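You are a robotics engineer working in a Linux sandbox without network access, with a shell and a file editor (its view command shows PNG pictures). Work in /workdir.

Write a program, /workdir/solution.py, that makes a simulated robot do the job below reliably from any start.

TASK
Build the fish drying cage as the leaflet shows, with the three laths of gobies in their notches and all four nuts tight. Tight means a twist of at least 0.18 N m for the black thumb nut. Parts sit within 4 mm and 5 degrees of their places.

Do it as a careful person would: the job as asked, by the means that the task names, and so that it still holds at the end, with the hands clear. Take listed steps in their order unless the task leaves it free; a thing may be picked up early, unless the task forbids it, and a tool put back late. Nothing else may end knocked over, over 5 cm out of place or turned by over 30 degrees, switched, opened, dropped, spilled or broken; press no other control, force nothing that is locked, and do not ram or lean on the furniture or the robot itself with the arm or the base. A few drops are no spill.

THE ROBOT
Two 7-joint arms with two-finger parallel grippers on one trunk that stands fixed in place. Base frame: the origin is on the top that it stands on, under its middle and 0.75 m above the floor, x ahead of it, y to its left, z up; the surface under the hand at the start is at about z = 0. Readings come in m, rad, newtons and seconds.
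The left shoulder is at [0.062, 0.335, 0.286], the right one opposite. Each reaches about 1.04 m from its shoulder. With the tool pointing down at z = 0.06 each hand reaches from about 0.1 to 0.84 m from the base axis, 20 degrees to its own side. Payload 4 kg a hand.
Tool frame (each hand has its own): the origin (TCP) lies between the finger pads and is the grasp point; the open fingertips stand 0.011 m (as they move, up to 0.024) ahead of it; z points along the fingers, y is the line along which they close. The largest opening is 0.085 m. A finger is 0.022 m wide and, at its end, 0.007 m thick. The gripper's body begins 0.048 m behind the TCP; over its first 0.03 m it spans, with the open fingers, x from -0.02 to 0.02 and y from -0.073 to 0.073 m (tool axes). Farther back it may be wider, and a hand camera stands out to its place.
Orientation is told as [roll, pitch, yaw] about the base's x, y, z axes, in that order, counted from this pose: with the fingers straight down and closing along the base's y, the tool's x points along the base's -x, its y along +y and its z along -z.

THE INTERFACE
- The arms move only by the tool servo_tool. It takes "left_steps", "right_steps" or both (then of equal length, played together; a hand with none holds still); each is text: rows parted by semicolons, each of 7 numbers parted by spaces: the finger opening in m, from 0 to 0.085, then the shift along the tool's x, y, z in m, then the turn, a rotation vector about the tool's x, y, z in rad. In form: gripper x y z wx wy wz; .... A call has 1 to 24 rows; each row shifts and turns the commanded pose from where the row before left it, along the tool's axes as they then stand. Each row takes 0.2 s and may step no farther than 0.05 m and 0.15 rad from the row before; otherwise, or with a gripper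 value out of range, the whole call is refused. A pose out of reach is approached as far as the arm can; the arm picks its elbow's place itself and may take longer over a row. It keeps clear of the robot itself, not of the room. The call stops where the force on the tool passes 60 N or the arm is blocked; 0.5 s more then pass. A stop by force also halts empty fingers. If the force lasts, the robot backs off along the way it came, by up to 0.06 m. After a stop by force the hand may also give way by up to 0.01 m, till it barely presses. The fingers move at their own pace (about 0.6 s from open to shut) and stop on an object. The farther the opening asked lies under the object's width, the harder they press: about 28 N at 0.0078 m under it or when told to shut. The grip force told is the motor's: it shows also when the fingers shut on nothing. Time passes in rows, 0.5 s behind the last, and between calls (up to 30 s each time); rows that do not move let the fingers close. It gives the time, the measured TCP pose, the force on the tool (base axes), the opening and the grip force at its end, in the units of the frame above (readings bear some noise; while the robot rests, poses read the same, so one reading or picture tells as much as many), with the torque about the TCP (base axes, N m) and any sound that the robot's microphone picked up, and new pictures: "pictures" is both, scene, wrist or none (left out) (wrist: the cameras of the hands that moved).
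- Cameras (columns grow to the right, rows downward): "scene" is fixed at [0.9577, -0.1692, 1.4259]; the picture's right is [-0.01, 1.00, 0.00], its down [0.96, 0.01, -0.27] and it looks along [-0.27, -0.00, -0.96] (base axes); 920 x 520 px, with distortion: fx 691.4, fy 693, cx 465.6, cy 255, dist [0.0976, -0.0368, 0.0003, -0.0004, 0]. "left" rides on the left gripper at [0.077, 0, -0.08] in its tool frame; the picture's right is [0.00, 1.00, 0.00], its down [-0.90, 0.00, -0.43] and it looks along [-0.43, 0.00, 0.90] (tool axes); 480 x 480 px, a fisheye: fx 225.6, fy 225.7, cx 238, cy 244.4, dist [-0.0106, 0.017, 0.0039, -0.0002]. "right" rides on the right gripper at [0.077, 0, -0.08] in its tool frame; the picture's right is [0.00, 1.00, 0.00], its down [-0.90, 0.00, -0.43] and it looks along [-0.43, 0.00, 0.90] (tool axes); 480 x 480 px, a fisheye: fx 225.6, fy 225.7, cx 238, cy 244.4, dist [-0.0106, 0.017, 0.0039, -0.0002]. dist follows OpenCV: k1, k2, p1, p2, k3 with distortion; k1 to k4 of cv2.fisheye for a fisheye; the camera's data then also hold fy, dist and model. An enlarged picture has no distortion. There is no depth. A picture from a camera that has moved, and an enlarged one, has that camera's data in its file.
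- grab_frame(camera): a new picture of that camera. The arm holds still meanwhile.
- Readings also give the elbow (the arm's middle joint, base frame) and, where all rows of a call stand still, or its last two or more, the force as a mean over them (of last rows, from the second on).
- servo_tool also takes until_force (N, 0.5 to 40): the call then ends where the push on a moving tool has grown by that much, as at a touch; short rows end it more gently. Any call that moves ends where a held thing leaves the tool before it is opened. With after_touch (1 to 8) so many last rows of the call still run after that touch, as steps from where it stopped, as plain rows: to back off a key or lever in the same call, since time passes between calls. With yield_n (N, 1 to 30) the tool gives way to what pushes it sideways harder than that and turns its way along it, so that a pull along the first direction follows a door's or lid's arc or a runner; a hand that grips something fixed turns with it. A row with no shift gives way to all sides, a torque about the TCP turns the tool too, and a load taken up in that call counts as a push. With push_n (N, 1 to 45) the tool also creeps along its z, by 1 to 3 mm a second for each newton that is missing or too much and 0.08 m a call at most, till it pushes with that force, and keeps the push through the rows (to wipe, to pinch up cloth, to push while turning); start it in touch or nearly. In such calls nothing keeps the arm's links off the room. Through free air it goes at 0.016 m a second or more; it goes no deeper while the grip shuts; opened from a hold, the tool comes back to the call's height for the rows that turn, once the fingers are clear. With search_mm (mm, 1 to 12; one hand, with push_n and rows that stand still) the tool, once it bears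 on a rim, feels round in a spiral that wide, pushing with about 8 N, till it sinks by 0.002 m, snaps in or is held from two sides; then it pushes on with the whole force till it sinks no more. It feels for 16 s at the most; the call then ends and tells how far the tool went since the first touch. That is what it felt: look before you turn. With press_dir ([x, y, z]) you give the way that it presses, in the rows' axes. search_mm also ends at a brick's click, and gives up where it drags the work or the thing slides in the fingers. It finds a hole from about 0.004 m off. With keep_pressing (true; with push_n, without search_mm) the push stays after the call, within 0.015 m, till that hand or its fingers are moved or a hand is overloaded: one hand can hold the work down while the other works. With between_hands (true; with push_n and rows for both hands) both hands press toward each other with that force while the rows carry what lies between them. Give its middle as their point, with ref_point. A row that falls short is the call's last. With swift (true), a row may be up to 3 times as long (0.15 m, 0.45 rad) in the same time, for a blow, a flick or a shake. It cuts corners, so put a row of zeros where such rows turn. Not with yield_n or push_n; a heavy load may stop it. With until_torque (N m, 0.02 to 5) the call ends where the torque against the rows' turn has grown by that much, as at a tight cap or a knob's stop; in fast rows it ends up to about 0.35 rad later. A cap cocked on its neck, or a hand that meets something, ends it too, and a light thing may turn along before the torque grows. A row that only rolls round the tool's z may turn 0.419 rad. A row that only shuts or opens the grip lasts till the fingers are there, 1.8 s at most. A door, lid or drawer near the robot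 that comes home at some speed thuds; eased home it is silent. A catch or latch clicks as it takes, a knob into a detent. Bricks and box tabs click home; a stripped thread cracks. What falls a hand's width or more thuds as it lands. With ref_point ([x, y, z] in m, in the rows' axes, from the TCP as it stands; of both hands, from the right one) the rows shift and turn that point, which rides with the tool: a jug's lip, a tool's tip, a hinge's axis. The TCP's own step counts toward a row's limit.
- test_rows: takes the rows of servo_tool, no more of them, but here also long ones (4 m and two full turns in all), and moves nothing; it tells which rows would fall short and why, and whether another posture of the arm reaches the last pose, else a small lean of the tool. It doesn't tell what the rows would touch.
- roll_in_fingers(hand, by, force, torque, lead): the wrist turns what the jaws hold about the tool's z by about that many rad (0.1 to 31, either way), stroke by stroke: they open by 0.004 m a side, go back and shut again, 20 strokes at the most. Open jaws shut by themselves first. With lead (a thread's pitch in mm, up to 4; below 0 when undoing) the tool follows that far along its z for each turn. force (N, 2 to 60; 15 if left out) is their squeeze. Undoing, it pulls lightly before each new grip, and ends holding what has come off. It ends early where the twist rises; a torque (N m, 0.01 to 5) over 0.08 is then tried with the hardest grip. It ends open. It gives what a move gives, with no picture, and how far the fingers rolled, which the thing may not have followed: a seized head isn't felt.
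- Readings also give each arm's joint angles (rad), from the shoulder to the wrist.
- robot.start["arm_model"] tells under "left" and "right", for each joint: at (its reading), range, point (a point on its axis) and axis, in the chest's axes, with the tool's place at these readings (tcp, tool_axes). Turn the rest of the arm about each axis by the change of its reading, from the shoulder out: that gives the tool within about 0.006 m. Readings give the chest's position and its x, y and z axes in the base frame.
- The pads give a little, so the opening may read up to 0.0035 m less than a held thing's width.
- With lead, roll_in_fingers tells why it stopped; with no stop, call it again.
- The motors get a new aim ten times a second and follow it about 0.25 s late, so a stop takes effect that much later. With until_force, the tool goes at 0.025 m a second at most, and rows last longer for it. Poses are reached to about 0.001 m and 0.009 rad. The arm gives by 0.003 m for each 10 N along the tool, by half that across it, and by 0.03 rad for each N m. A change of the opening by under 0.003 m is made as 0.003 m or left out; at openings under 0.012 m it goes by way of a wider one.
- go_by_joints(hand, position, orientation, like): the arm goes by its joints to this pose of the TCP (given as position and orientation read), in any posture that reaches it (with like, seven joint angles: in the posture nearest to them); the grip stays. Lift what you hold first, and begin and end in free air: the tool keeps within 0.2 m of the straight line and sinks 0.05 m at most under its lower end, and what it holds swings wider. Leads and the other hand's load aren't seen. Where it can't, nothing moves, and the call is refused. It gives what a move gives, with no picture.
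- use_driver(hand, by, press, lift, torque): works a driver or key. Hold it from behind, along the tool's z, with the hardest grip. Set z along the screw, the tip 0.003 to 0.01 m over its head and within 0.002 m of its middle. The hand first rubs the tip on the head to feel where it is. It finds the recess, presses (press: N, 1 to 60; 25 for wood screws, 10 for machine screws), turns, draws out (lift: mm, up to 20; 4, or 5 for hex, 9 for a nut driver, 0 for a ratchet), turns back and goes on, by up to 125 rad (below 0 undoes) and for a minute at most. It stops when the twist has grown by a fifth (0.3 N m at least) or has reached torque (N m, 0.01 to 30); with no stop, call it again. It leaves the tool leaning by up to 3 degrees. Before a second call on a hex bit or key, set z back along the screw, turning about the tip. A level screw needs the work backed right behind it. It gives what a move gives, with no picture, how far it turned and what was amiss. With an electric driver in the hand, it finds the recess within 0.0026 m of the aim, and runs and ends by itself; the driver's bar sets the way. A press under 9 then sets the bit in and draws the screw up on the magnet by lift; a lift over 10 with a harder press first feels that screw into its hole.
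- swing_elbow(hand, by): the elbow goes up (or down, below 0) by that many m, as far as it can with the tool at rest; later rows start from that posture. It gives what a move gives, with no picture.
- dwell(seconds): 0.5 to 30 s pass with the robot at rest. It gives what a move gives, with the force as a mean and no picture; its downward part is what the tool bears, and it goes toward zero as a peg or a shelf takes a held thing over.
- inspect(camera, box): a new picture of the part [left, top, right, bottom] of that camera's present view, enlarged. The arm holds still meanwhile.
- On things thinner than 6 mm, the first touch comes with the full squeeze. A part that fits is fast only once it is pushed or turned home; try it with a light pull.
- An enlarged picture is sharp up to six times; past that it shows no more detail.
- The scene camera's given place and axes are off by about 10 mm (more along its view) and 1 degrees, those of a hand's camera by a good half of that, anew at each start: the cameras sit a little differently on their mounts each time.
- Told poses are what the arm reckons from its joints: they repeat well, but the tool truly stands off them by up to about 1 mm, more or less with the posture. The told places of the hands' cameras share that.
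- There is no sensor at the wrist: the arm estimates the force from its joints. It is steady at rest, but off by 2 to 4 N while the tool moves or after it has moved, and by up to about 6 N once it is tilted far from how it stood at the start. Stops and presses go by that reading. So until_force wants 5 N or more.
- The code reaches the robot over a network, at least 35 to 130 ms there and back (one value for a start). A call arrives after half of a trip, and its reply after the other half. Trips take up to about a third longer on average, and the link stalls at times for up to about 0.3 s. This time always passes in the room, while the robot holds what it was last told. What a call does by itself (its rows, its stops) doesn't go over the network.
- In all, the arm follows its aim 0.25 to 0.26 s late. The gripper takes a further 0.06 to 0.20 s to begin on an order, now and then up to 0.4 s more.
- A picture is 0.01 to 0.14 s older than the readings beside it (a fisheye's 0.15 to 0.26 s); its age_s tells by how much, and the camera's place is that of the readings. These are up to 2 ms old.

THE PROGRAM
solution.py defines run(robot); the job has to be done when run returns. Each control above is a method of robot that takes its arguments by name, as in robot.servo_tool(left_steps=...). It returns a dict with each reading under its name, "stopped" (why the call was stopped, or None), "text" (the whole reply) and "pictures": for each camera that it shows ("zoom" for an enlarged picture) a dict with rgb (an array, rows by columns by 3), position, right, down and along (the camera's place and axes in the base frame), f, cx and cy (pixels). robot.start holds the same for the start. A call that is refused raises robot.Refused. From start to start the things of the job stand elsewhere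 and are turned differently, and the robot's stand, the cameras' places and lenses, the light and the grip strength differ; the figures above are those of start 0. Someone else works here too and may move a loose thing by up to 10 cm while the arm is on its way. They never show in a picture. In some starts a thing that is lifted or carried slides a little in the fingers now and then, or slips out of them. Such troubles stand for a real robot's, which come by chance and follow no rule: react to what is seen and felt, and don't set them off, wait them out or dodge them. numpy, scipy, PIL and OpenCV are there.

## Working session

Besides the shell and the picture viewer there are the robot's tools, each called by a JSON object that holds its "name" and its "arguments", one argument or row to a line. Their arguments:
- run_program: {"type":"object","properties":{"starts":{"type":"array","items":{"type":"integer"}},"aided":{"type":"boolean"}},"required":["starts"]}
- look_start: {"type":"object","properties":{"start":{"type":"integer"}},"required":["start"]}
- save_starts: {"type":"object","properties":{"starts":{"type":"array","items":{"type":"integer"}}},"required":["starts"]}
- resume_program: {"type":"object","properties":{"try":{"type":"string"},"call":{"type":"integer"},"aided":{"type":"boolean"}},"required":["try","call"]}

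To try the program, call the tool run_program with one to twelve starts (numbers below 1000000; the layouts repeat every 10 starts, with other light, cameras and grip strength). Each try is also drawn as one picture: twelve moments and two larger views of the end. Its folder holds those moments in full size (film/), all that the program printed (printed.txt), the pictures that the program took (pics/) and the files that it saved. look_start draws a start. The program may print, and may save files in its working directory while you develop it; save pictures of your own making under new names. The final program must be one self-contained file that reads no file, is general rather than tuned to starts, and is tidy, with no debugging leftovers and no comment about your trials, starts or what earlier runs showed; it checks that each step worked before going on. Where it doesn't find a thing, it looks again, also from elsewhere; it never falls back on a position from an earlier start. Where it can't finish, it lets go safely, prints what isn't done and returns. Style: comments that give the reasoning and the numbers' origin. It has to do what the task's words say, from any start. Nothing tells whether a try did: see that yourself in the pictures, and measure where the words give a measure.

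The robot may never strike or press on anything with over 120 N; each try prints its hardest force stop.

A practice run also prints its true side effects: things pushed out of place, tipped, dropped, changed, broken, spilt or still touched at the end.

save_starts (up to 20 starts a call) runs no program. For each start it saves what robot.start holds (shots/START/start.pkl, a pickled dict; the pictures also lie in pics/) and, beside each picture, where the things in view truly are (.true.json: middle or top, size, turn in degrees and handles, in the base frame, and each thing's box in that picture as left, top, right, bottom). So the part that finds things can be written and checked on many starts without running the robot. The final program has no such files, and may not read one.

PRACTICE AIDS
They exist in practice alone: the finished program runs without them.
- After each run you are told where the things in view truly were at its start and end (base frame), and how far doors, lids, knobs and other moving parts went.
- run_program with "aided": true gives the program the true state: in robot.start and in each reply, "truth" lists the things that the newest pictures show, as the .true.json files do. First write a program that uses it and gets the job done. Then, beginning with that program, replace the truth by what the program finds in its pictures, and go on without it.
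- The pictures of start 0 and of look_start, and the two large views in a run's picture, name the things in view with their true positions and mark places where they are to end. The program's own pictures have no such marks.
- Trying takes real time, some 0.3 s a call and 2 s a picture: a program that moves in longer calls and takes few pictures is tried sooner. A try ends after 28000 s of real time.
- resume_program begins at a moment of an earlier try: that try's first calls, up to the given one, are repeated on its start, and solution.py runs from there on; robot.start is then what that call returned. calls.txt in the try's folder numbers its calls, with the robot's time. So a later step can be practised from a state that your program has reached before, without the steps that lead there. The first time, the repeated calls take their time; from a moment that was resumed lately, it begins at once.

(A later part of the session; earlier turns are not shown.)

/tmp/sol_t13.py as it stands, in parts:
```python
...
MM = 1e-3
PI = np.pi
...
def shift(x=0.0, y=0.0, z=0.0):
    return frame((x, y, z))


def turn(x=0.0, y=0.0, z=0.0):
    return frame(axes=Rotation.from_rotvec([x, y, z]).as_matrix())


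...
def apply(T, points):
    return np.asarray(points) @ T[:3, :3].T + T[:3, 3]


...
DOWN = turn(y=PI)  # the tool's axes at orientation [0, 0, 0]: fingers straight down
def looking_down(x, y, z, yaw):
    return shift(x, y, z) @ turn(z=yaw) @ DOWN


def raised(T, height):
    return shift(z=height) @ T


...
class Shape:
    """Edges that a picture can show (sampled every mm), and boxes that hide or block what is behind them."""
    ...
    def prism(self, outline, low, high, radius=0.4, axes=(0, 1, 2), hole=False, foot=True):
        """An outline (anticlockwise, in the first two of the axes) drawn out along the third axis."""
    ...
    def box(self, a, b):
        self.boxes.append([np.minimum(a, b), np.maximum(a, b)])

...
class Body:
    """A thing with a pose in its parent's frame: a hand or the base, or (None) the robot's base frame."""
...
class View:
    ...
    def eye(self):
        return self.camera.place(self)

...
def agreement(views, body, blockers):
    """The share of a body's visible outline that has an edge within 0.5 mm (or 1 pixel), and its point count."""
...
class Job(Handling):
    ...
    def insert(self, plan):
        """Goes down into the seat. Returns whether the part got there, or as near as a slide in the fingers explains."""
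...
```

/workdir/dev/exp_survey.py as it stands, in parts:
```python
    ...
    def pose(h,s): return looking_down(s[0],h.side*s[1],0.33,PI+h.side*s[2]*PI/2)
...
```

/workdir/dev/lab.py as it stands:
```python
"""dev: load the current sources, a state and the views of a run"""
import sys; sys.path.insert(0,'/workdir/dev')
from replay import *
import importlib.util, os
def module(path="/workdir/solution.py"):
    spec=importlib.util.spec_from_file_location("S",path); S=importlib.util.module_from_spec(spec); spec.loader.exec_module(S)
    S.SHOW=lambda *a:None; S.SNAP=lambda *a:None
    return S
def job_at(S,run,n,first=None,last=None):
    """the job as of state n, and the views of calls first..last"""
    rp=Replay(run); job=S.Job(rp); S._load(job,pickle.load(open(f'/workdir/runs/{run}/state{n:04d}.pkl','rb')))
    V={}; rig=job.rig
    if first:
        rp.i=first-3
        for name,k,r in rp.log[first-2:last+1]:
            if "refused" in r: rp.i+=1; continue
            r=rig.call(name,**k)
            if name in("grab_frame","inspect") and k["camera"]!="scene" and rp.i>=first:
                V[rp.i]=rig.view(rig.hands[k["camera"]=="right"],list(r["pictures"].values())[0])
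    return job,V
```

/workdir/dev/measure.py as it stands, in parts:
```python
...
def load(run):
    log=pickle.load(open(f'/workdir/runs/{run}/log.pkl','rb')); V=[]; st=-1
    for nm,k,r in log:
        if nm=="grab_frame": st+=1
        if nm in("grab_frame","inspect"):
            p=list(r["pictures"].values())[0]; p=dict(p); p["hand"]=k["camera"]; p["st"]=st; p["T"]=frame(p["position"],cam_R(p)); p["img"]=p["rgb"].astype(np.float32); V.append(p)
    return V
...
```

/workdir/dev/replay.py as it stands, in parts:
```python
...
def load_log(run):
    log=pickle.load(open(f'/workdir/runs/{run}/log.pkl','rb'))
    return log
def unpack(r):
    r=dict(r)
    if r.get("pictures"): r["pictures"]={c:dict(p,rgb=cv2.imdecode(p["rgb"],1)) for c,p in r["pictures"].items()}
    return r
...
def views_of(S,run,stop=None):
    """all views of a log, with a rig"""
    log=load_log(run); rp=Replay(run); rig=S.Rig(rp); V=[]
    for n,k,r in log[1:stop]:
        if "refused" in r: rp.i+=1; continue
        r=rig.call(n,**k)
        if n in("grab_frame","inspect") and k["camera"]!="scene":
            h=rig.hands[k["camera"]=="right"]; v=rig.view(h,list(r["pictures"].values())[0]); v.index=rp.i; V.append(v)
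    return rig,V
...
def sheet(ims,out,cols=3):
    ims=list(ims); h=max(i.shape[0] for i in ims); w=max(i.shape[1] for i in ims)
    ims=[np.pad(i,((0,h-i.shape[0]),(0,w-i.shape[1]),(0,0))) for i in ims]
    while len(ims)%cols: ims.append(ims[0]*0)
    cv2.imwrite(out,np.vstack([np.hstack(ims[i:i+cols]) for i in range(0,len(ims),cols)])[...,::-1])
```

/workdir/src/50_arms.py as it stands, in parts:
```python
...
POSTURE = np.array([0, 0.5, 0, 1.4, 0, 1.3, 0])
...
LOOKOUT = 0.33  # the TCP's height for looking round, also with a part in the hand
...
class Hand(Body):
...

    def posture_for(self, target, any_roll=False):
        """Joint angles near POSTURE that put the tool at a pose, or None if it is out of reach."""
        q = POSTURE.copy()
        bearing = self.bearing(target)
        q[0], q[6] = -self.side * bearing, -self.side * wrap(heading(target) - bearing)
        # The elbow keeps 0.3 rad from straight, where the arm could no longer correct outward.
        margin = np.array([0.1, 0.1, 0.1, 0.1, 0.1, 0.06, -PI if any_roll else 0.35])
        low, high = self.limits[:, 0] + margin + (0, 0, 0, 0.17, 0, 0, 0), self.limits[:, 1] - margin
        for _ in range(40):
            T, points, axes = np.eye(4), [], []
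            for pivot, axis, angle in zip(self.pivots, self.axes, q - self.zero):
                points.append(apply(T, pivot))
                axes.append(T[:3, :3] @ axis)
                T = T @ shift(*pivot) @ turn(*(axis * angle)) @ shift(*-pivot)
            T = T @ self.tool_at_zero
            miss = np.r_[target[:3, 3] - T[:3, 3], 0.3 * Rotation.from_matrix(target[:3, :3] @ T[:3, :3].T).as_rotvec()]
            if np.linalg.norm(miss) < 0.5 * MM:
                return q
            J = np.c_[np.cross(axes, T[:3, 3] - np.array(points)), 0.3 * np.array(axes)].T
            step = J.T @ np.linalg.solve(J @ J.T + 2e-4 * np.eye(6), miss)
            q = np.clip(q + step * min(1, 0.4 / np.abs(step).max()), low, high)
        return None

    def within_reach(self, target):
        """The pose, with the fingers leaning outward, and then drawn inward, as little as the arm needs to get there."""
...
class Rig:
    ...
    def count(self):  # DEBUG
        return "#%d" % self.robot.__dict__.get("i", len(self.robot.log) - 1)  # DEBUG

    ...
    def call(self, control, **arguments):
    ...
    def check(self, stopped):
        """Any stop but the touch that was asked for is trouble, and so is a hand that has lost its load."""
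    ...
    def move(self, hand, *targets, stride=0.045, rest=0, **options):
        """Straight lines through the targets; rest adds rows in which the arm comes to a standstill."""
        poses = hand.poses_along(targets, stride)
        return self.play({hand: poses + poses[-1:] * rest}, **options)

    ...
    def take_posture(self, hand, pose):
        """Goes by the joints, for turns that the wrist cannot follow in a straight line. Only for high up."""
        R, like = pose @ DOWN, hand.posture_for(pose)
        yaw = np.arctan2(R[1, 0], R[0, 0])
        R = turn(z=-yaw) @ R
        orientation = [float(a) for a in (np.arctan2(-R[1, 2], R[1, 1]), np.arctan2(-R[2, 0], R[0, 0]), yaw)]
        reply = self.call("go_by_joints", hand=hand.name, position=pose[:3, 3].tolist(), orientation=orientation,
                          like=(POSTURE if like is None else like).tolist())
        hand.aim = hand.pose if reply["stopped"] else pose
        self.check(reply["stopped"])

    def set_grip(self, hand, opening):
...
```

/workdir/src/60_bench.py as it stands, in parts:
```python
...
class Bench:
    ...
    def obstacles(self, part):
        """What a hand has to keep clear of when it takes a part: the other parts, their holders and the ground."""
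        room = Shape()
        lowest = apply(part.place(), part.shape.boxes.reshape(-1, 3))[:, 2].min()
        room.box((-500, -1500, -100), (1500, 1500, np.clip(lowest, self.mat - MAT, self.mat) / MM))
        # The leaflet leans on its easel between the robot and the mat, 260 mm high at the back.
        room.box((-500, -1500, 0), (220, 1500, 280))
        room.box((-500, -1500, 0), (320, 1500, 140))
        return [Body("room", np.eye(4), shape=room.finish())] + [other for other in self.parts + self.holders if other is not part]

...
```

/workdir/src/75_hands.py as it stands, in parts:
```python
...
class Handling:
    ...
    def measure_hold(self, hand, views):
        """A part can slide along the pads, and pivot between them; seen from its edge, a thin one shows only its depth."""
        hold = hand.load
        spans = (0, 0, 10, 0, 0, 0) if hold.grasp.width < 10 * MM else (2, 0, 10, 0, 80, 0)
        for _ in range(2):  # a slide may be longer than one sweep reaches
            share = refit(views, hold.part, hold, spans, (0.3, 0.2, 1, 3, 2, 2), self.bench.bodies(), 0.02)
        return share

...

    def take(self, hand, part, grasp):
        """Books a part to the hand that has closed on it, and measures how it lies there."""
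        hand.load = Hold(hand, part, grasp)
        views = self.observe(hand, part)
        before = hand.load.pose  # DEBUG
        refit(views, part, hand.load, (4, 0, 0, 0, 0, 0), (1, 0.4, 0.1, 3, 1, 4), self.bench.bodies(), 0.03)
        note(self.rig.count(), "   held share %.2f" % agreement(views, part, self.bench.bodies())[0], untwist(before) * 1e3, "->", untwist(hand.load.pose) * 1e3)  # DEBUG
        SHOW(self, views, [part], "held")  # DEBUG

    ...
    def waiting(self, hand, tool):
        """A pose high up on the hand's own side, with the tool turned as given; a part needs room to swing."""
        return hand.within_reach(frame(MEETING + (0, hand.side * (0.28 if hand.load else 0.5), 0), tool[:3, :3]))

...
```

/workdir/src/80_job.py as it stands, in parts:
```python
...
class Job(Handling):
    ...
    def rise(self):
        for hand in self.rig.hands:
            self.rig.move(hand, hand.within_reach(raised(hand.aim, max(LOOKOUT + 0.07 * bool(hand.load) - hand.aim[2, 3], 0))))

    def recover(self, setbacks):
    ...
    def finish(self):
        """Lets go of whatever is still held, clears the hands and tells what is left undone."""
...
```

View /workdir/start0/pics/000_scene.png

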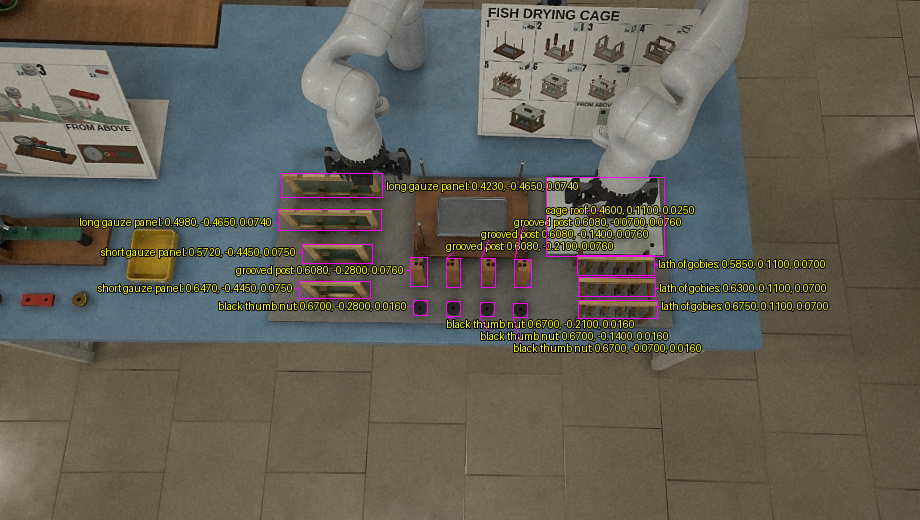

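```bash
cd /workdir && python3 - <<'E'
import cv2,pickle,numpy as np
ims=[]
for s in (1,2,3,4,5,6,8,9,27):
    st=pickle.load(open(f'shots/{s}/start.pkl','rb')); im=np.asarray(st['pictures']['scene']['rgb'])[:380,:,:3].copy(); im=cv2.resize(im,None,fx=.62,fy=.62,interpolation=cv2.INTER_AREA); cv2.putText(im,str(s),(4,230),0,.7,(255,0,255),2); ims.append(im)
cv2.imwrite('/tmp/a.png',np.vstack([np.hstack(ims[i:i+3]) for i in (0,3,6)])[...,::-1])
E
ls runs/018_start81/*.jpg | head -30 | xargs -n1 basename | tr '\n' ' '
```

```text
v0029_pick.jpg v0037_held.jpg v0042_far.jpg v0046_hover.jpg v0072_placed.jpg v0081_pick.jpg v0089_held.jpg v0094_far.jpg v0098_hover.jpg v0120_placed.jpg v0129_pick.jpg v0139_held.jpg v0144_far.jpg v0148_hover.jpg v0170_placed.jpg v0179_pick.jpg v0189_held.jpg v0194_far.jpg v0198_hover.jpg v0220_placed.jpg v0230_pick.jpg v0240_held.jpg v0245_far.jpg v0249_hover.jpg v0271_placed.jpg v0281_pick.jpg v0289_held.jpg v0294_far.jpg v0298_hover.jpg v0318_placed.jpg 
```

View /tmp/a.png

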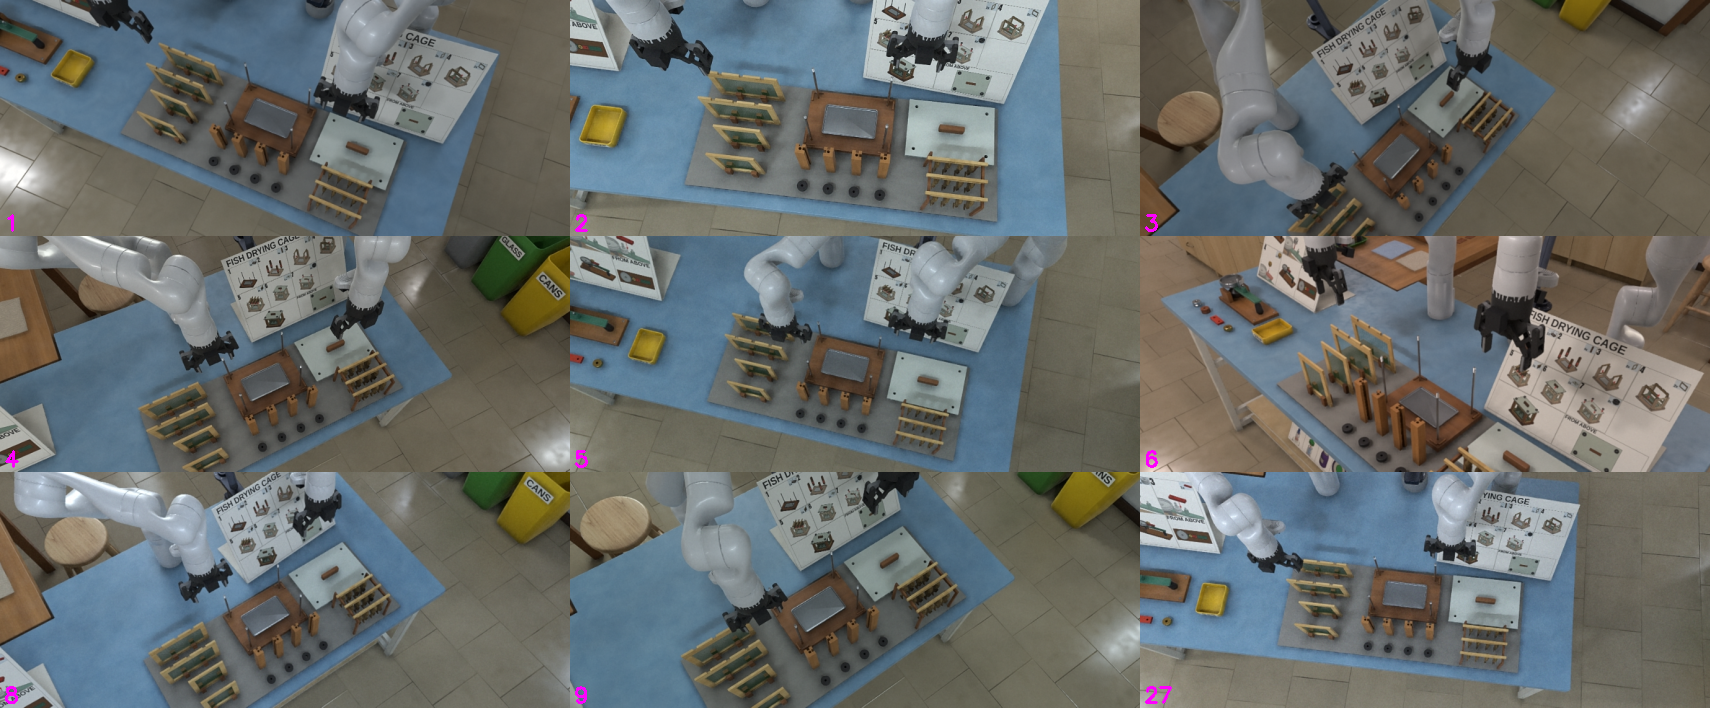

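```bash
cd /workdir && python3 - <<'E'
import sys; sys.path.insert(0,'dev')
from replay import *
log=load_log('018_start81'); ims=[]
for i in (3,4,7,8,9,10,11,12,13,14,15,16,63,67,313,317,361,364):
    n,k,r=log[i]
    if n=='grab_frame': 
        im=list(unpack(r)['pictures'].values())[0]['rgb'].copy(); cv2.putText(im,str(i),(4,16),0,.5,(255,0,255),1); ims.append(im)
print(len(ims)); sheet([cv2.resize(i,None,fx=1.3,fy=1.3) for i in ims[-6:]],'/tmp/a.png',3)
E
```

```text
8
```

View /tmp/a.png

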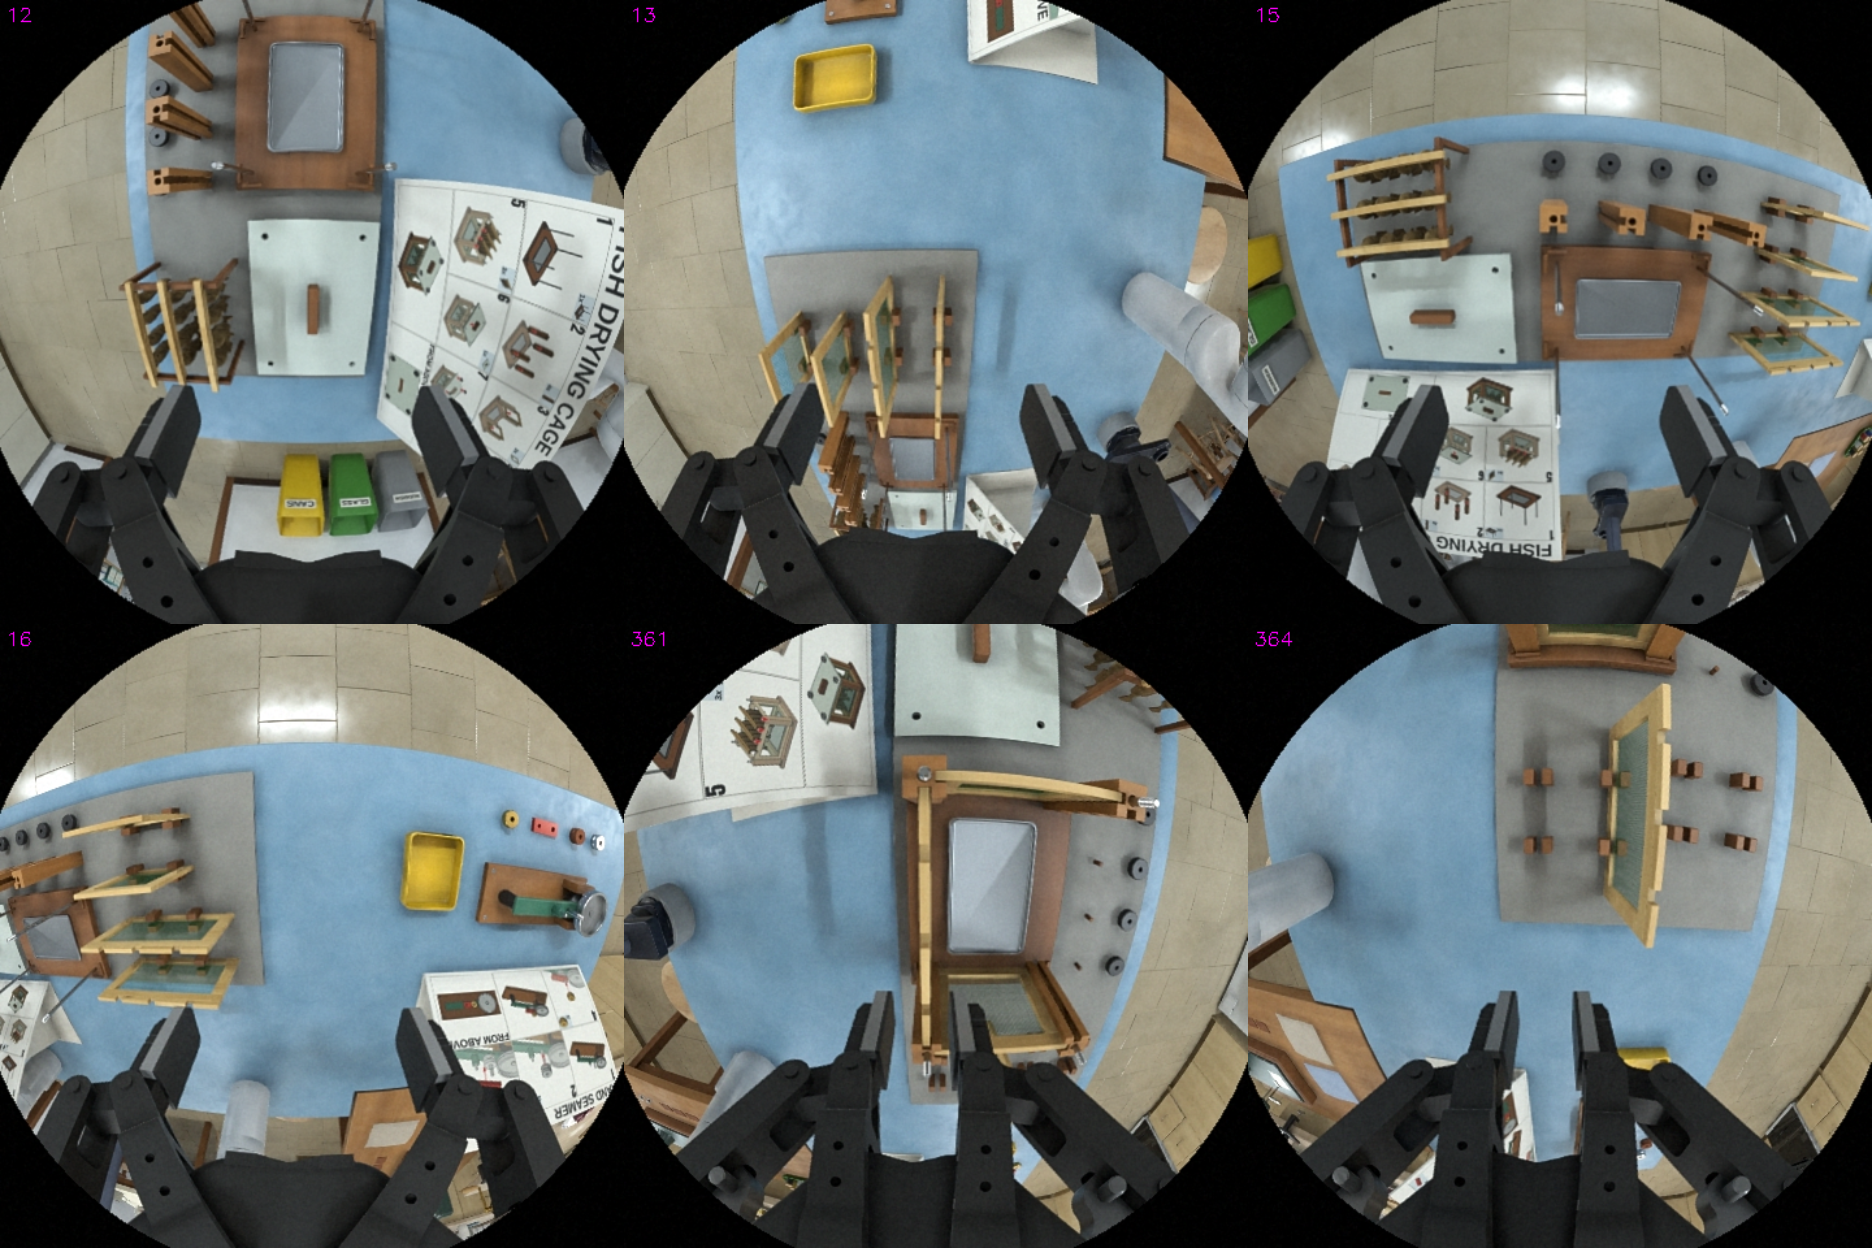

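```bash
cd /workdir && python3 - <<'E'
import sys; sys.path.insert(0,'dev')
from replay import *
import glob
for d in sorted(glob.glob('runs/01[5678]*')):
    log=load_log(d[5:])
    for i,(n,k,r) in enumerate(log):
        if 'refused' in r:
            print(d,i,n,{a:np.round(b,2).tolist() if a!='hand' else b for a,b in k.items() if 'steps' not in a},r['refused'][:300])
            for j in range(i-2,i):
                rr=log[j][2]
                if 'left_position' in rr: print('  ',log[j][0],[(rr[h+'_position'],rr[h+'_orientation'],rr[h+'_joint angles']) for h in('left','right')])
E
wc -l /tmp/t13_*.txt
```

```text
runs/016_start40 103 go_by_joints {'hand': 'right', 'position': [0.5, -0.21, 0.45], 'orientation': [1.57, 1.57, 0.0], 'like': [-0.59, 0.6, -0.29, 1.64, -1.23, 1.75, 2.22]} it found no way there; nothing moved
   servo_tool [([0.4201, 0.5803, 0.3295], [-0.002, 0.002, -3.141], [-0.433, 0.305, 0.248, 1.424, -0.075, 1.417, 0.681]), ([0.5002, -0.2798, 0.4503], [0.012, 0.002, 1.571], [0.483, 0.37, 0.656, 0.993, -0.229, 1.855, -1.496])]
   go_by_joints [([0.5, 0.2069, 0.4499], [-1.696, -1.571, 0.119], [-0.581, 0.595, -0.278, 1.639, -1.236, 1.763, -0.922]), ([0.5, -0.2802, 0.4504], [0.012, 0.002, 1.571], [0.483, 0.37, 0.656, 0.993, -0.229, 1.855, -1.496])]
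runs/016_start44 105 go_by_joints {'hand': 'right', 'position': [0.5, -0.17, 0.43], 'orientation': [0.0, -0.79, 1.57], 'like': [-0.22, 0.32, -0.12, 1.36, -0.74, 1.56, -1.42]} it found no way there; nothing moved
   servo_tool [([0.4203, 0.5799, 0.3295], [0.0, -0.002, 3.138], [-0.421, 0.311, 0.269, 1.419, -0.08, 1.424, 0.693]), ([0.4992, -0.2803, 0.4512], [-0.005, 0.002, -1.576], [0.136, 0.335, 0.047, 0.986, -0.019, 1.826, 1.47])]
   go_by_joints [([0.4999, 0.1724, 0.4693], [0.005, -0.783, -1.578], [-0.19, 0.314, -0.073, 1.25, -0.757, 1.66, -1.485]), ([0.4994, -0.2798, 0.4511], [-0.004, 0.003, -1.576], [0.136, 0.335, 0.047, 0.986, -0.019, 1.824, 1.47])]
runs/016_start46 103 go_by_joints {'hand': 'right', 'position': [0.5, -0.21, 0.45], 'orientation': [1.57, -1.57, 0.0], 'like': [-0.39, 0.57, 0.02, 1.65, -1.32, 1.9, -0.88]} it found no way there; nothing moved
   servo_tool [([0.4203, 0.5795, 0.3295], [-0.001, -0.002, -3.142], [-0.316, 0.316, 0.415, 1.426, -0.126, 1.428, 0.73]), ([0.4998, -0.2799, 0.4501], [-0.033, -0.002, -1.573], [-0.124, 0.393, -0.429, 0.941, 0.159, 1.869, 1.335])]
   go_by_joints [([0.4995, 0.2071, 0.4497], [1.098, -1.569, -2.668], [-0.492, 0.578, -0.134, 1.644, -1.278, 1.827, -0.895]), ([0.4997, -0.28, 0.4501], [-0.033, -0.002, -1.573], [-0.124, 0.391, -0.429, 0.942, 0.159, 1.869, 1.335])]
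runs/016_start50 103 go_by_joints {'hand': 'right', 'position': [0.5, -0.17, 0.43], 'orientation': [0.0, -0.79, 1.57], 'like': [-0.22, 0.32, -0.12, 1.36, -0.74, 1.56, -1.41]} it found no way there; nothing moved
   servo_tool [([0.4205, 0.58, 0.3298], [0.002, -0.002, 3.138], [-0.422, 0.311, 0.264, 1.419, -0.08, 1.426, 0.689]), ([0.4992, -0.2809, 0.4501], [-0.003, 0.002, -1.574], [0.105, 0.335, -0.003, 0.991, 0.0, 1.82, 1.459])]
   go_by_joints [([0.4995, 0.1721, 0.4697], [0.0, -0.783, -1.574], [-0.178, 0.316, -0.058, 1.246, -0.763, 1.667, -1.487]), ([0.4994, -0.2804, 0.45], [-0.003, 0.002, -1.573], [0.105, 0.335, -0.005, 0.991, 0.0, 1.819, 1.459])]
runs/016_start52 103 go_by_joints {'hand': 'right', 'position': [0.5, -0.21, 0.45], 'orientation': [1.57, -1.57, 0.0], 'like': [-0.39, 0.57, 0.02, 1.65, -1.32, 1.9, -0.88]} it found no way there; nothing moved
   servo_tool [([0.4202, 0.5802, 0.33], [0.002, 0.0, 3.14], [-0.424, 0.309, 0.264, 1.419, -0.08, 1.424, 0.689]), ([0.4996, -0.2797, 0.451], [-0.035, 0.0, -1.573], [0.159, 0.363, 0.091, 0.948, -0.037, 1.869, 1.485])]
   go_by_joints [([0.5004, 0.2073, 0.4504], [-1.297, -1.571, -0.279], [-0.483, 0.578, -0.124, 1.642, -1.283, 1.833, -0.901]), ([0.4994, -0.2797, 0.451], [-0.035, 0.0, -1.573], [0.159, 0.361, 0.091, 0.948, -0.037, 1.868, 1.485])]
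runs/018_start82 165 go_by_joints {'hand': 'right', 'position': [0.5, -0.17, 0.47], 'orientation': [0.0, -0.98, 1.57], 'like': [-0.31, 0.34, -0.14, 1.36, -0.92, 1.64, -1.37]} it found no way there; nothing moved
   servo_tool [([0.4195, 0.5809, 0.3291], [0.005, 0.0, -3.138], [-1.052, 0.38, -0.653, 1.396, 0.225, 1.442, 0.401]), ([0.5441, -0.0765, 0.1964], [0.004, -0.391, 3.124], [0.353, 0.956, -0.127, 0.77, -0.065, 1.772, -0.463])]
   servo_tool [([0.4196, 0.5808, 0.3291], [0.005, 0.0, -3.138], [-1.051, 0.38, -0.653, 1.396, 0.225, 1.442, 0.401]), ([0.4987, -0.2794, 0.4501], [-0.033, -0.094, -3.14], [0.033, 0.414, -0.096, 0.881, -0.007, 1.939, -0.126])]
  5 /tmp/t13_0.txt
  7 /tmp/t13_1.txt
 12 total
```

```bash
cd /workdir && python3 - <<'E'
import sys; sys.path.insert(0,'dev')
from replay import *
import glob
for d in ['runs/018_start82','runs/016_start40','runs/016_start44','runs/016_start41']:
    log=load_log(d[5:]); last=None
    for i,(n,k,r) in enumerate(log):
        if n=='go_by_joints' and i>5:
            h=k['hand']; print(d[-2:],i,h,np.round(k['position'],2),np.round(k['orientation'],2),'from',np.round(last[h+'_joint angles'],1),'to',np.round(k['like'],1),'REFUSED' if 'refused' in r else np.round(r[h+'_joint angles'],1))
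        if 'left_position' in r: last=r
E
```

```text
82 165 right [ 0.5  -0.17  0.47] [ 0.   -0.98  1.57] from [ 0.   0.4 -0.1  0.9 -0.   1.9 -0.1] to [-0.3  0.3 -0.1  1.4 -0.9  1.6 -1.4] REFUSED
82 168 left [0.5  0.5  0.45] [-0.   -0.    3.14] from [-1.   0.4 -0.6  1.2  0.2  1.6  0.4] to [-0.4  0.4  0.   0.9 -0.   1.9  0.4] [-0.4  0.4  0.   0.9 -0.   1.9  0.4]
82 169 right [ 0.5  -0.28  0.45] [-0.   -0.    3.14] from [ 0.   0.4 -0.1  0.9 -0.   1.9 -0.1] to [ 0.1  0.3  0.   1.  -0.   1.8 -0.1] [ 0.1  0.3  0.   1.   0.   1.8 -0.1]
82 191 right [ 0.5  -0.17  0.47] [ 0.   -0.98  1.57] from [ 0.1  0.3 -0.   1.   0.   1.8 -0.1] to [-0.3  0.3 -0.1  1.4 -0.9  1.6 -1.4] [-0.3  0.3 -0.1  1.4 -0.9  1.7 -1.4]
82 192 left [0.5  0.17 0.43] [-0.   -0.98 -1.57] from [-1.1  0.4 -0.7  1.4  0.3  1.4  0.4] to [-0.3  0.4 -0.2  1.5 -0.9  1.6 -1.3] [-0.3  0.4 -0.2  1.5 -0.9  1.6 -1.3]
82 214 right [ 0.5  -0.5   0.45] [-0.   -0.    3.14] from [-0.2  0.3 -0.1  1.3 -0.9  1.7 -1.5] to [-0.4  0.4  0.   0.9 -0.   1.9  0.4] [-0.4  0.4 -0.   0.9  0.   1.9  0.4]
82 215 left [0.5  0.28 0.45] [-0.   -0.    3.14] from [-0.2  0.3 -0.2  1.4 -0.8  1.5 -1.4] to [ 0.1  0.3  0.   1.  -0.   1.8 -0.1] [ 0.1  0.3 -0.   1.   0.   1.8 -0.1]
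82 218 left [0.5  0.17 0.43] [ 0.   -0.79 -1.57] from [ 0.1  0.3 -0.   1.   0.   1.8 -0.1] to [-0.2  0.3 -0.1  1.4 -0.7  1.6 -1.4] [-0.2  0.3 -0.1  1.4 -0.7  1.6 -1.4]
82 219 right [ 0.5  -0.17  0.47] [-0.79 -0.   -3.14] from [-0.6  0.3  0.   1.4 -0.   1.4  0.6] to [-0.2  0.3 -0.1  1.3 -0.8  1.6  0.1] [-0.2  0.3 -0.1  1.3 -0.7  1.6  0.1]
82 245 left [0.5  0.5  0.45] [-0.   -0.    3.14] from [-0.1  0.3 -0.1  1.2 -0.8  1.6 -1.6] to [-0.4  0.4  0.   0.9 -0.   1.9  0.4] [-0.4  0.4 -0.   0.9  0.   1.9  0.4]
82 246 right [ 0.5  -0.28  0.45] [-0.   -0.    3.14] from [-0.2  0.3 -0.1  1.3 -0.7  1.6  0. ] to [ 0.1  0.3  0.   1.  -0.   1.8 -0.1] [ 0.1  0.3 -0.   1.   0.   1.8 -0.1]
40 102 left [0.5  0.21 0.45] [-1.57 -1.57  0.  ] from [-0.4  0.3  0.2  1.4 -0.1  1.4  0.7] to [-0.6  0.6 -0.3  1.6 -1.2  1.8 -0.9] [-0.6  0.6 -0.3  1.6 -1.2  1.8 -0.9]
40 103 right [ 0.5  -0.21  0.45] [1.57 1.57 0.  ] from [ 0.5  0.4  0.7  1.  -0.2  1.9 -1.5] to [-0.6  0.6 -0.3  1.6 -1.2  1.8  2.2] REFUSED
40 106 left [0.5  0.28 0.45] [ 0.   -0.    3.14] from [-0.7  0.6 -0.3  1.5 -1.2  1.9 -1. ] to [ 0.1  0.3  0.   1.  -0.   1.8 -0.1] [ 0.1  0.3  0.   1.  -0.   1.8 -0.1]
40 107 right [ 0.5  -0.28  0.45] [ 0.   -0.    3.14] from [ 0.5  0.4  0.7  1.  -0.2  1.9 -1.5] to [ 0.1  0.3  0.   1.  -0.   1.8 -0.1] [ 0.1  0.3  0.   1.  -0.   1.8 -0.1]
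44 104 left [0.5  0.17 0.47] [ 0.   -0.79 -1.57] from [-0.4  0.3  0.3  1.4 -0.1  1.4  0.7] to [-0.2  0.3 -0.1  1.2 -0.8  1.7 -1.5] [-0.2  0.3 -0.1  1.2 -0.8  1.7 -1.5]
44 105 right [ 0.5  -0.17  0.43] [ 0.   -0.79  1.57] from [ 0.1  0.3  0.   1.  -0.   1.8  1.5] to [-0.2  0.3 -0.1  1.4 -0.7  1.6 -1.4] REFUSED
44 108 left [0.5  0.28 0.45] [ 0.   -0.    3.14] from [-0.3  0.3 -0.1  1.1 -0.8  1.8 -1.5] to [ 0.1  0.3  0.   1.  -0.   1.8 -0.1] [ 0.1  0.3 -0.   1.   0.   1.8 -0.1]
44 109 right [ 0.5  -0.28  0.45] [ 0.   -0.    3.14] from [ 0.1  0.3  0.   1.  -0.   1.8  1.5] to [ 0.1  0.3  0.   1.  -0.   1.8 -0.1] [ 0.1  0.3  0.   1.  -0.   1.8 -0.1]
41 104 right [ 0.5  -0.16  0.45] [ 1.57 -1.57  0.  ] from [-0.5  0.3  0.2  1.4 -0.1  1.4  0.7] to [-0.3  0.5  0.   1.7 -1.4  1.8 -0.9] [-0.3  0.5  0.   1.7 -1.4  1.8 -0.9]
41 105 left [0.5  0.16 0.45] [1.57 0.   3.14] from [ 0.1  0.3 -0.1  1.   0.   1.8  0.7] to [-0.5  0.6 -0.3  1.7 -1.3  1.7  0.7] [-0.5  0.6 -0.3  1.7 -1.3  1.7  0.7]
41 126 left [0.5  0.28 0.45] [ 0.   -0.    3.14] from [-0.5  0.6 -0.3  1.7 -1.3  1.6  0.7] to [ 0.1  0.3  0.   1.  -0.   1.8 -0.1] [ 0.1  0.3  0.   1.   0.   1.8 -0.1]
41 127 right [ 0.5  -0.28  0.45] [ 0.   -0.    3.14] from [-0.3  0.5  0.   1.7 -1.4  1.8 -0.9] to [ 0.1  0.3  0.   1.  -0.   1.8 -0.1] [ 0.1  0.3 -0.   1.   0.   1.8 -0.1]
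41 130 left [0.5  0.16 0.45] [1.57 0.   3.14] from [-0.5  0.3  0.2  1.4 -0.1  1.4  0.7] to [-0.5  0.6 -0.3  1.7 -1.3  1.7  0.7] [-0.5  0.6 -0.3  1.7 -1.3  1.7  0.7]
41 131 right [ 0.5  -0.16  0.45] [ 1.57 -1.57  0.  ] from [ 0.1  0.3 -0.   1.   0.   1.8 -0.1] to [-0.3  0.5  0.   1.7 -1.4  1.8 -0.9] [-0.3  0.5  0.   1.7 -1.4  1.8 -0.9]
41 152 right [ 0.5  -0.28  0.45] [ 0.   -0.    3.14] from [-0.3  0.5  0.   1.7 -1.4  1.8 -0.9] to [ 0.1  0.3  0.   1.  -0.   1.8 -0.1] [ 0.1  0.3 -0.   1.   0.   1.8 -0.1]
41 153 left [0.5  0.28 0.45] [ 0.   -0.    3.14] from [-0.5  0.5 -0.3  1.7 -1.3  1.6  0.7] to [ 0.1  0.3  0.   1.  -0.   1.8 -0.1] [ 0.1  0.3 -0.   1.   0.   1.8 -0.1]
```

```bash
cd /workdir && cat > dev/ed.py <<'E'
def sub(path,a,b,n=1):
    path='/workdir/src/'+path if '/' not in path else path
    s=open(path).read(); assert s.count(a)>=1,(path,a); open(path,'w').write(s.replace(a,b) if n==0 else s.replace(a,b,n))
E
cd dev; python3 - <<'E'
from ed import sub
sub('50_arms.py','''    def posture_for(self, target, any_roll=False):''','''    def forward(self, joints):
        """The tool's pose at these joint angles, and a point on each joint's axis with its direction."""
        T, points, axes = np.eye(4), [], []
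        for pivot, axis, angle in zip(self.pivots, self.axes, joints - self.zero):
            points.append(apply(T, pivot))
            axes.append(T[:3, :3] @ axis)
            T = T @ shift(*pivot) @ turn(*(axis * angle)) @ shift(*-pivot)
        return T @ self.tool_at_zero, np.array(points), np.array(axes)

    def posture_for(self, target, any_roll=False):''')
sub('50_arms.py','''            T, points, axes = np.eye(4), [], []
            for pivot, axis, angle in zip(self.pivots, self.axes, q - self.zero):
                points.append(apply(T, pivot))
                axes.append(T[:3, :3] @ axis)
                T = T @ shift(*pivot) @ turn(*(axis * angle)) @ shift(*-pivot)
            T = T @ self.tool_at_zero
''','''            T, points, axes = self.forward(q)
''')
sub('50_arms.py','np.cross(axes, T[:3, 3] - np.array(points)), 0.3 * np.array(axes)]','np.cross(axes, T[:3, 3] - points), 0.3 * axes]')
sub('50_arms.py','''        R, like = pose @ DOWN, hand.posture_for(pose)
''','''        R, like = pose @ DOWN, hand.posture_for(pose)
        like = POSTURE if like is None else like
''')
sub('50_arms.py','''        reply = self.call("go_by_joints", hand=hand.name, position=pose[:3, 3].tolist(), orientation=orientation,
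                          like=(POSTURE if like is None else like).tolist())
        hand.aim = hand.pose if reply["stopped"] else pose
        self.check(reply["stopped"])
''','''        try:
            reply = self.call("go_by_joints", hand=hand.name, position=pose[:3, 3].tolist(), orientation=orientation, like=like.tolist())
        except Trouble:  # it found no way; rows can trace the curve that turning all joints evenly would give
            self.move(hand, *[hand.forward(joints)[0] for joints in np.linspace(hand.joints, like, 12)[1:-1]], pose, rest=2)
            return
        hand.aim = hand.pose if reply["stopped"] else pose
        self.check(reply["stopped"])
''')
sub('80_job.py','''        for hand in self.rig.hands:
            self.rig.move(hand, hand.within_reach(raised(hand.aim, max(LOOKOUT + 0.07 * bool(hand.load) - hand.aim[2, 3], 0))))
''','''        """Lifts both hands; an arm that has wound itself into an odd posture takes the usual one again."""
        for hand in self.rig.hands:
            try:
                self.rig.move(hand, hand.within_reach(raised(hand.aim, max(LOOKOUT + 0.07 * bool(hand.load) - hand.aim[2, 3], 0))))
            except Trouble:
                if hand.pose[2, 3] < LOOKOUT - 0.05:
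                    raise
            usual = hand.posture_for(hand.aim, any_roll=True)
            if usual is None or np.abs(usual - hand.joints)[:6].max() > 1.5:
                self.rig.take_posture(hand, self.waiting(hand, looking_down(0, 0, 0, PI)))
''')
# leaflet
sub('60_bench.py','''        # The leaflet leans on its easel between the robot and the mat, 260 mm high at the back.
        room.box((-500, -1500, 0), (220, 1500, 280))
        room.box((-500, -1500, 0), (320, 1500, 140))
''','''        # The leaflet leans on its easel between the robot and the mat's left half, 260 mm high at the back.
        for front, height in ((220, 280), (320, 140)):
            room.box((-500, self.base.pose[1, 3] / MM - 20, 0), (front, 1500, height))
''')
# nuts: no pivot sweep
sub('75_hands.py','''        """A part can slide along the pads, and pivot between them; seen from its edge, a thin one shows only its depth."""
        hold = hand.load
        spans = (0, 0, 10, 0, 0, 0) if hold.grasp.width < 10 * MM else (2, 0, 10, 0, 80, 0)
''','''        """A part can slide along the pads, and pivot between them; a thin or a short one shows only its depth."""
        hold = hand.load
        spans = (2, 0, 10, 0, 80, 0) if hold.part.kind in ("post", "roof") else (0, 0, 10, 0, 0, 0)
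''')
sub('75_hands.py','''    def take(self, hand, part, grasp):
        """Books a part to the hand that has closed on it, and measures how it lies there."""''','''    def take(self, hand, part, grasp, doubt=4):
        """Books a part to the hand that has closed on it, and measures its place along the pads, known to doubt (mm)."""''')
sub('75_hands.py','(4, 0, 0, 0, 0, 0), (1, 0.4','(doubt, 0, 0, 0, 0, 0), (1, 0.4')
E
cd ..; cat > dev/m9.py <<'E'
from lab import *
S=module(); np.set_printoptions(precision=1,suppress=True,linewidth=200)
import glob
for run in ('018_start81','018_start72','018_start76'):
    n=sorted(int(f[-8:-4]) for f in glob.glob(f'/workdir/runs/{run}/state*'))
    job,V=job_at(S,run,n[2],n[1],n[2]); V=list(V.values()); b=job.bench
    job2,V2=job_at(S,run,n[2],6,19); V2=list(V2.values())
    for v in V2: v.camera=job.rig.hands[v.camera.parent.name=='right'].camera; v.hands={job.rig.hands[h.name=='right']:s for h,s in v.hands.items()}
    V=[v for v in V+V2 if v.fisheye is not None]
    best=[]
    for h in np.arange(0,12.1,1):
      for L in range(120,146,2):
        for W in (76,80,84,88):
          s=S.Shape(); s.prism([(-L/2,-W/2),(L/2,-W/2),(L/2,W/2),(-L/2,W/2)],h-.1,h,foot=False,radius=0); s.box((0,0,0),(1,1,1)); s.finish(); s.middle=np.zeros(3)
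          t=S.Body('tray',b.base.pose,shape=s); best.append((round(S.agreement(V[::2],t,[])[0],2),h,L,W))
      if run!='018_start81': pass
    print(run,len(V),sorted(best)[::-1][:8]); break
E
cd dev; timeout 500 python3 m9.py
```

```text
018_start81 9 [(np.float64(0.76), np.float64(11.0), 144, 88), (np.float64(0.75), np.float64(9.0), 144, 88), (np.float64(0.74), np.float64(11.0), 138, 88), (np.float64(0.74), np.float64(8.0), 144, 88), (np.float64(0.73), np.float64(11.0), 140, 88), (np.float64(0.73), np.float64(11.0), 134, 88), (np.float64(0.72), np.float64(12.0), 144, 88), (np.float64(0.72), np.float64(12.0), 140, 88)]
```

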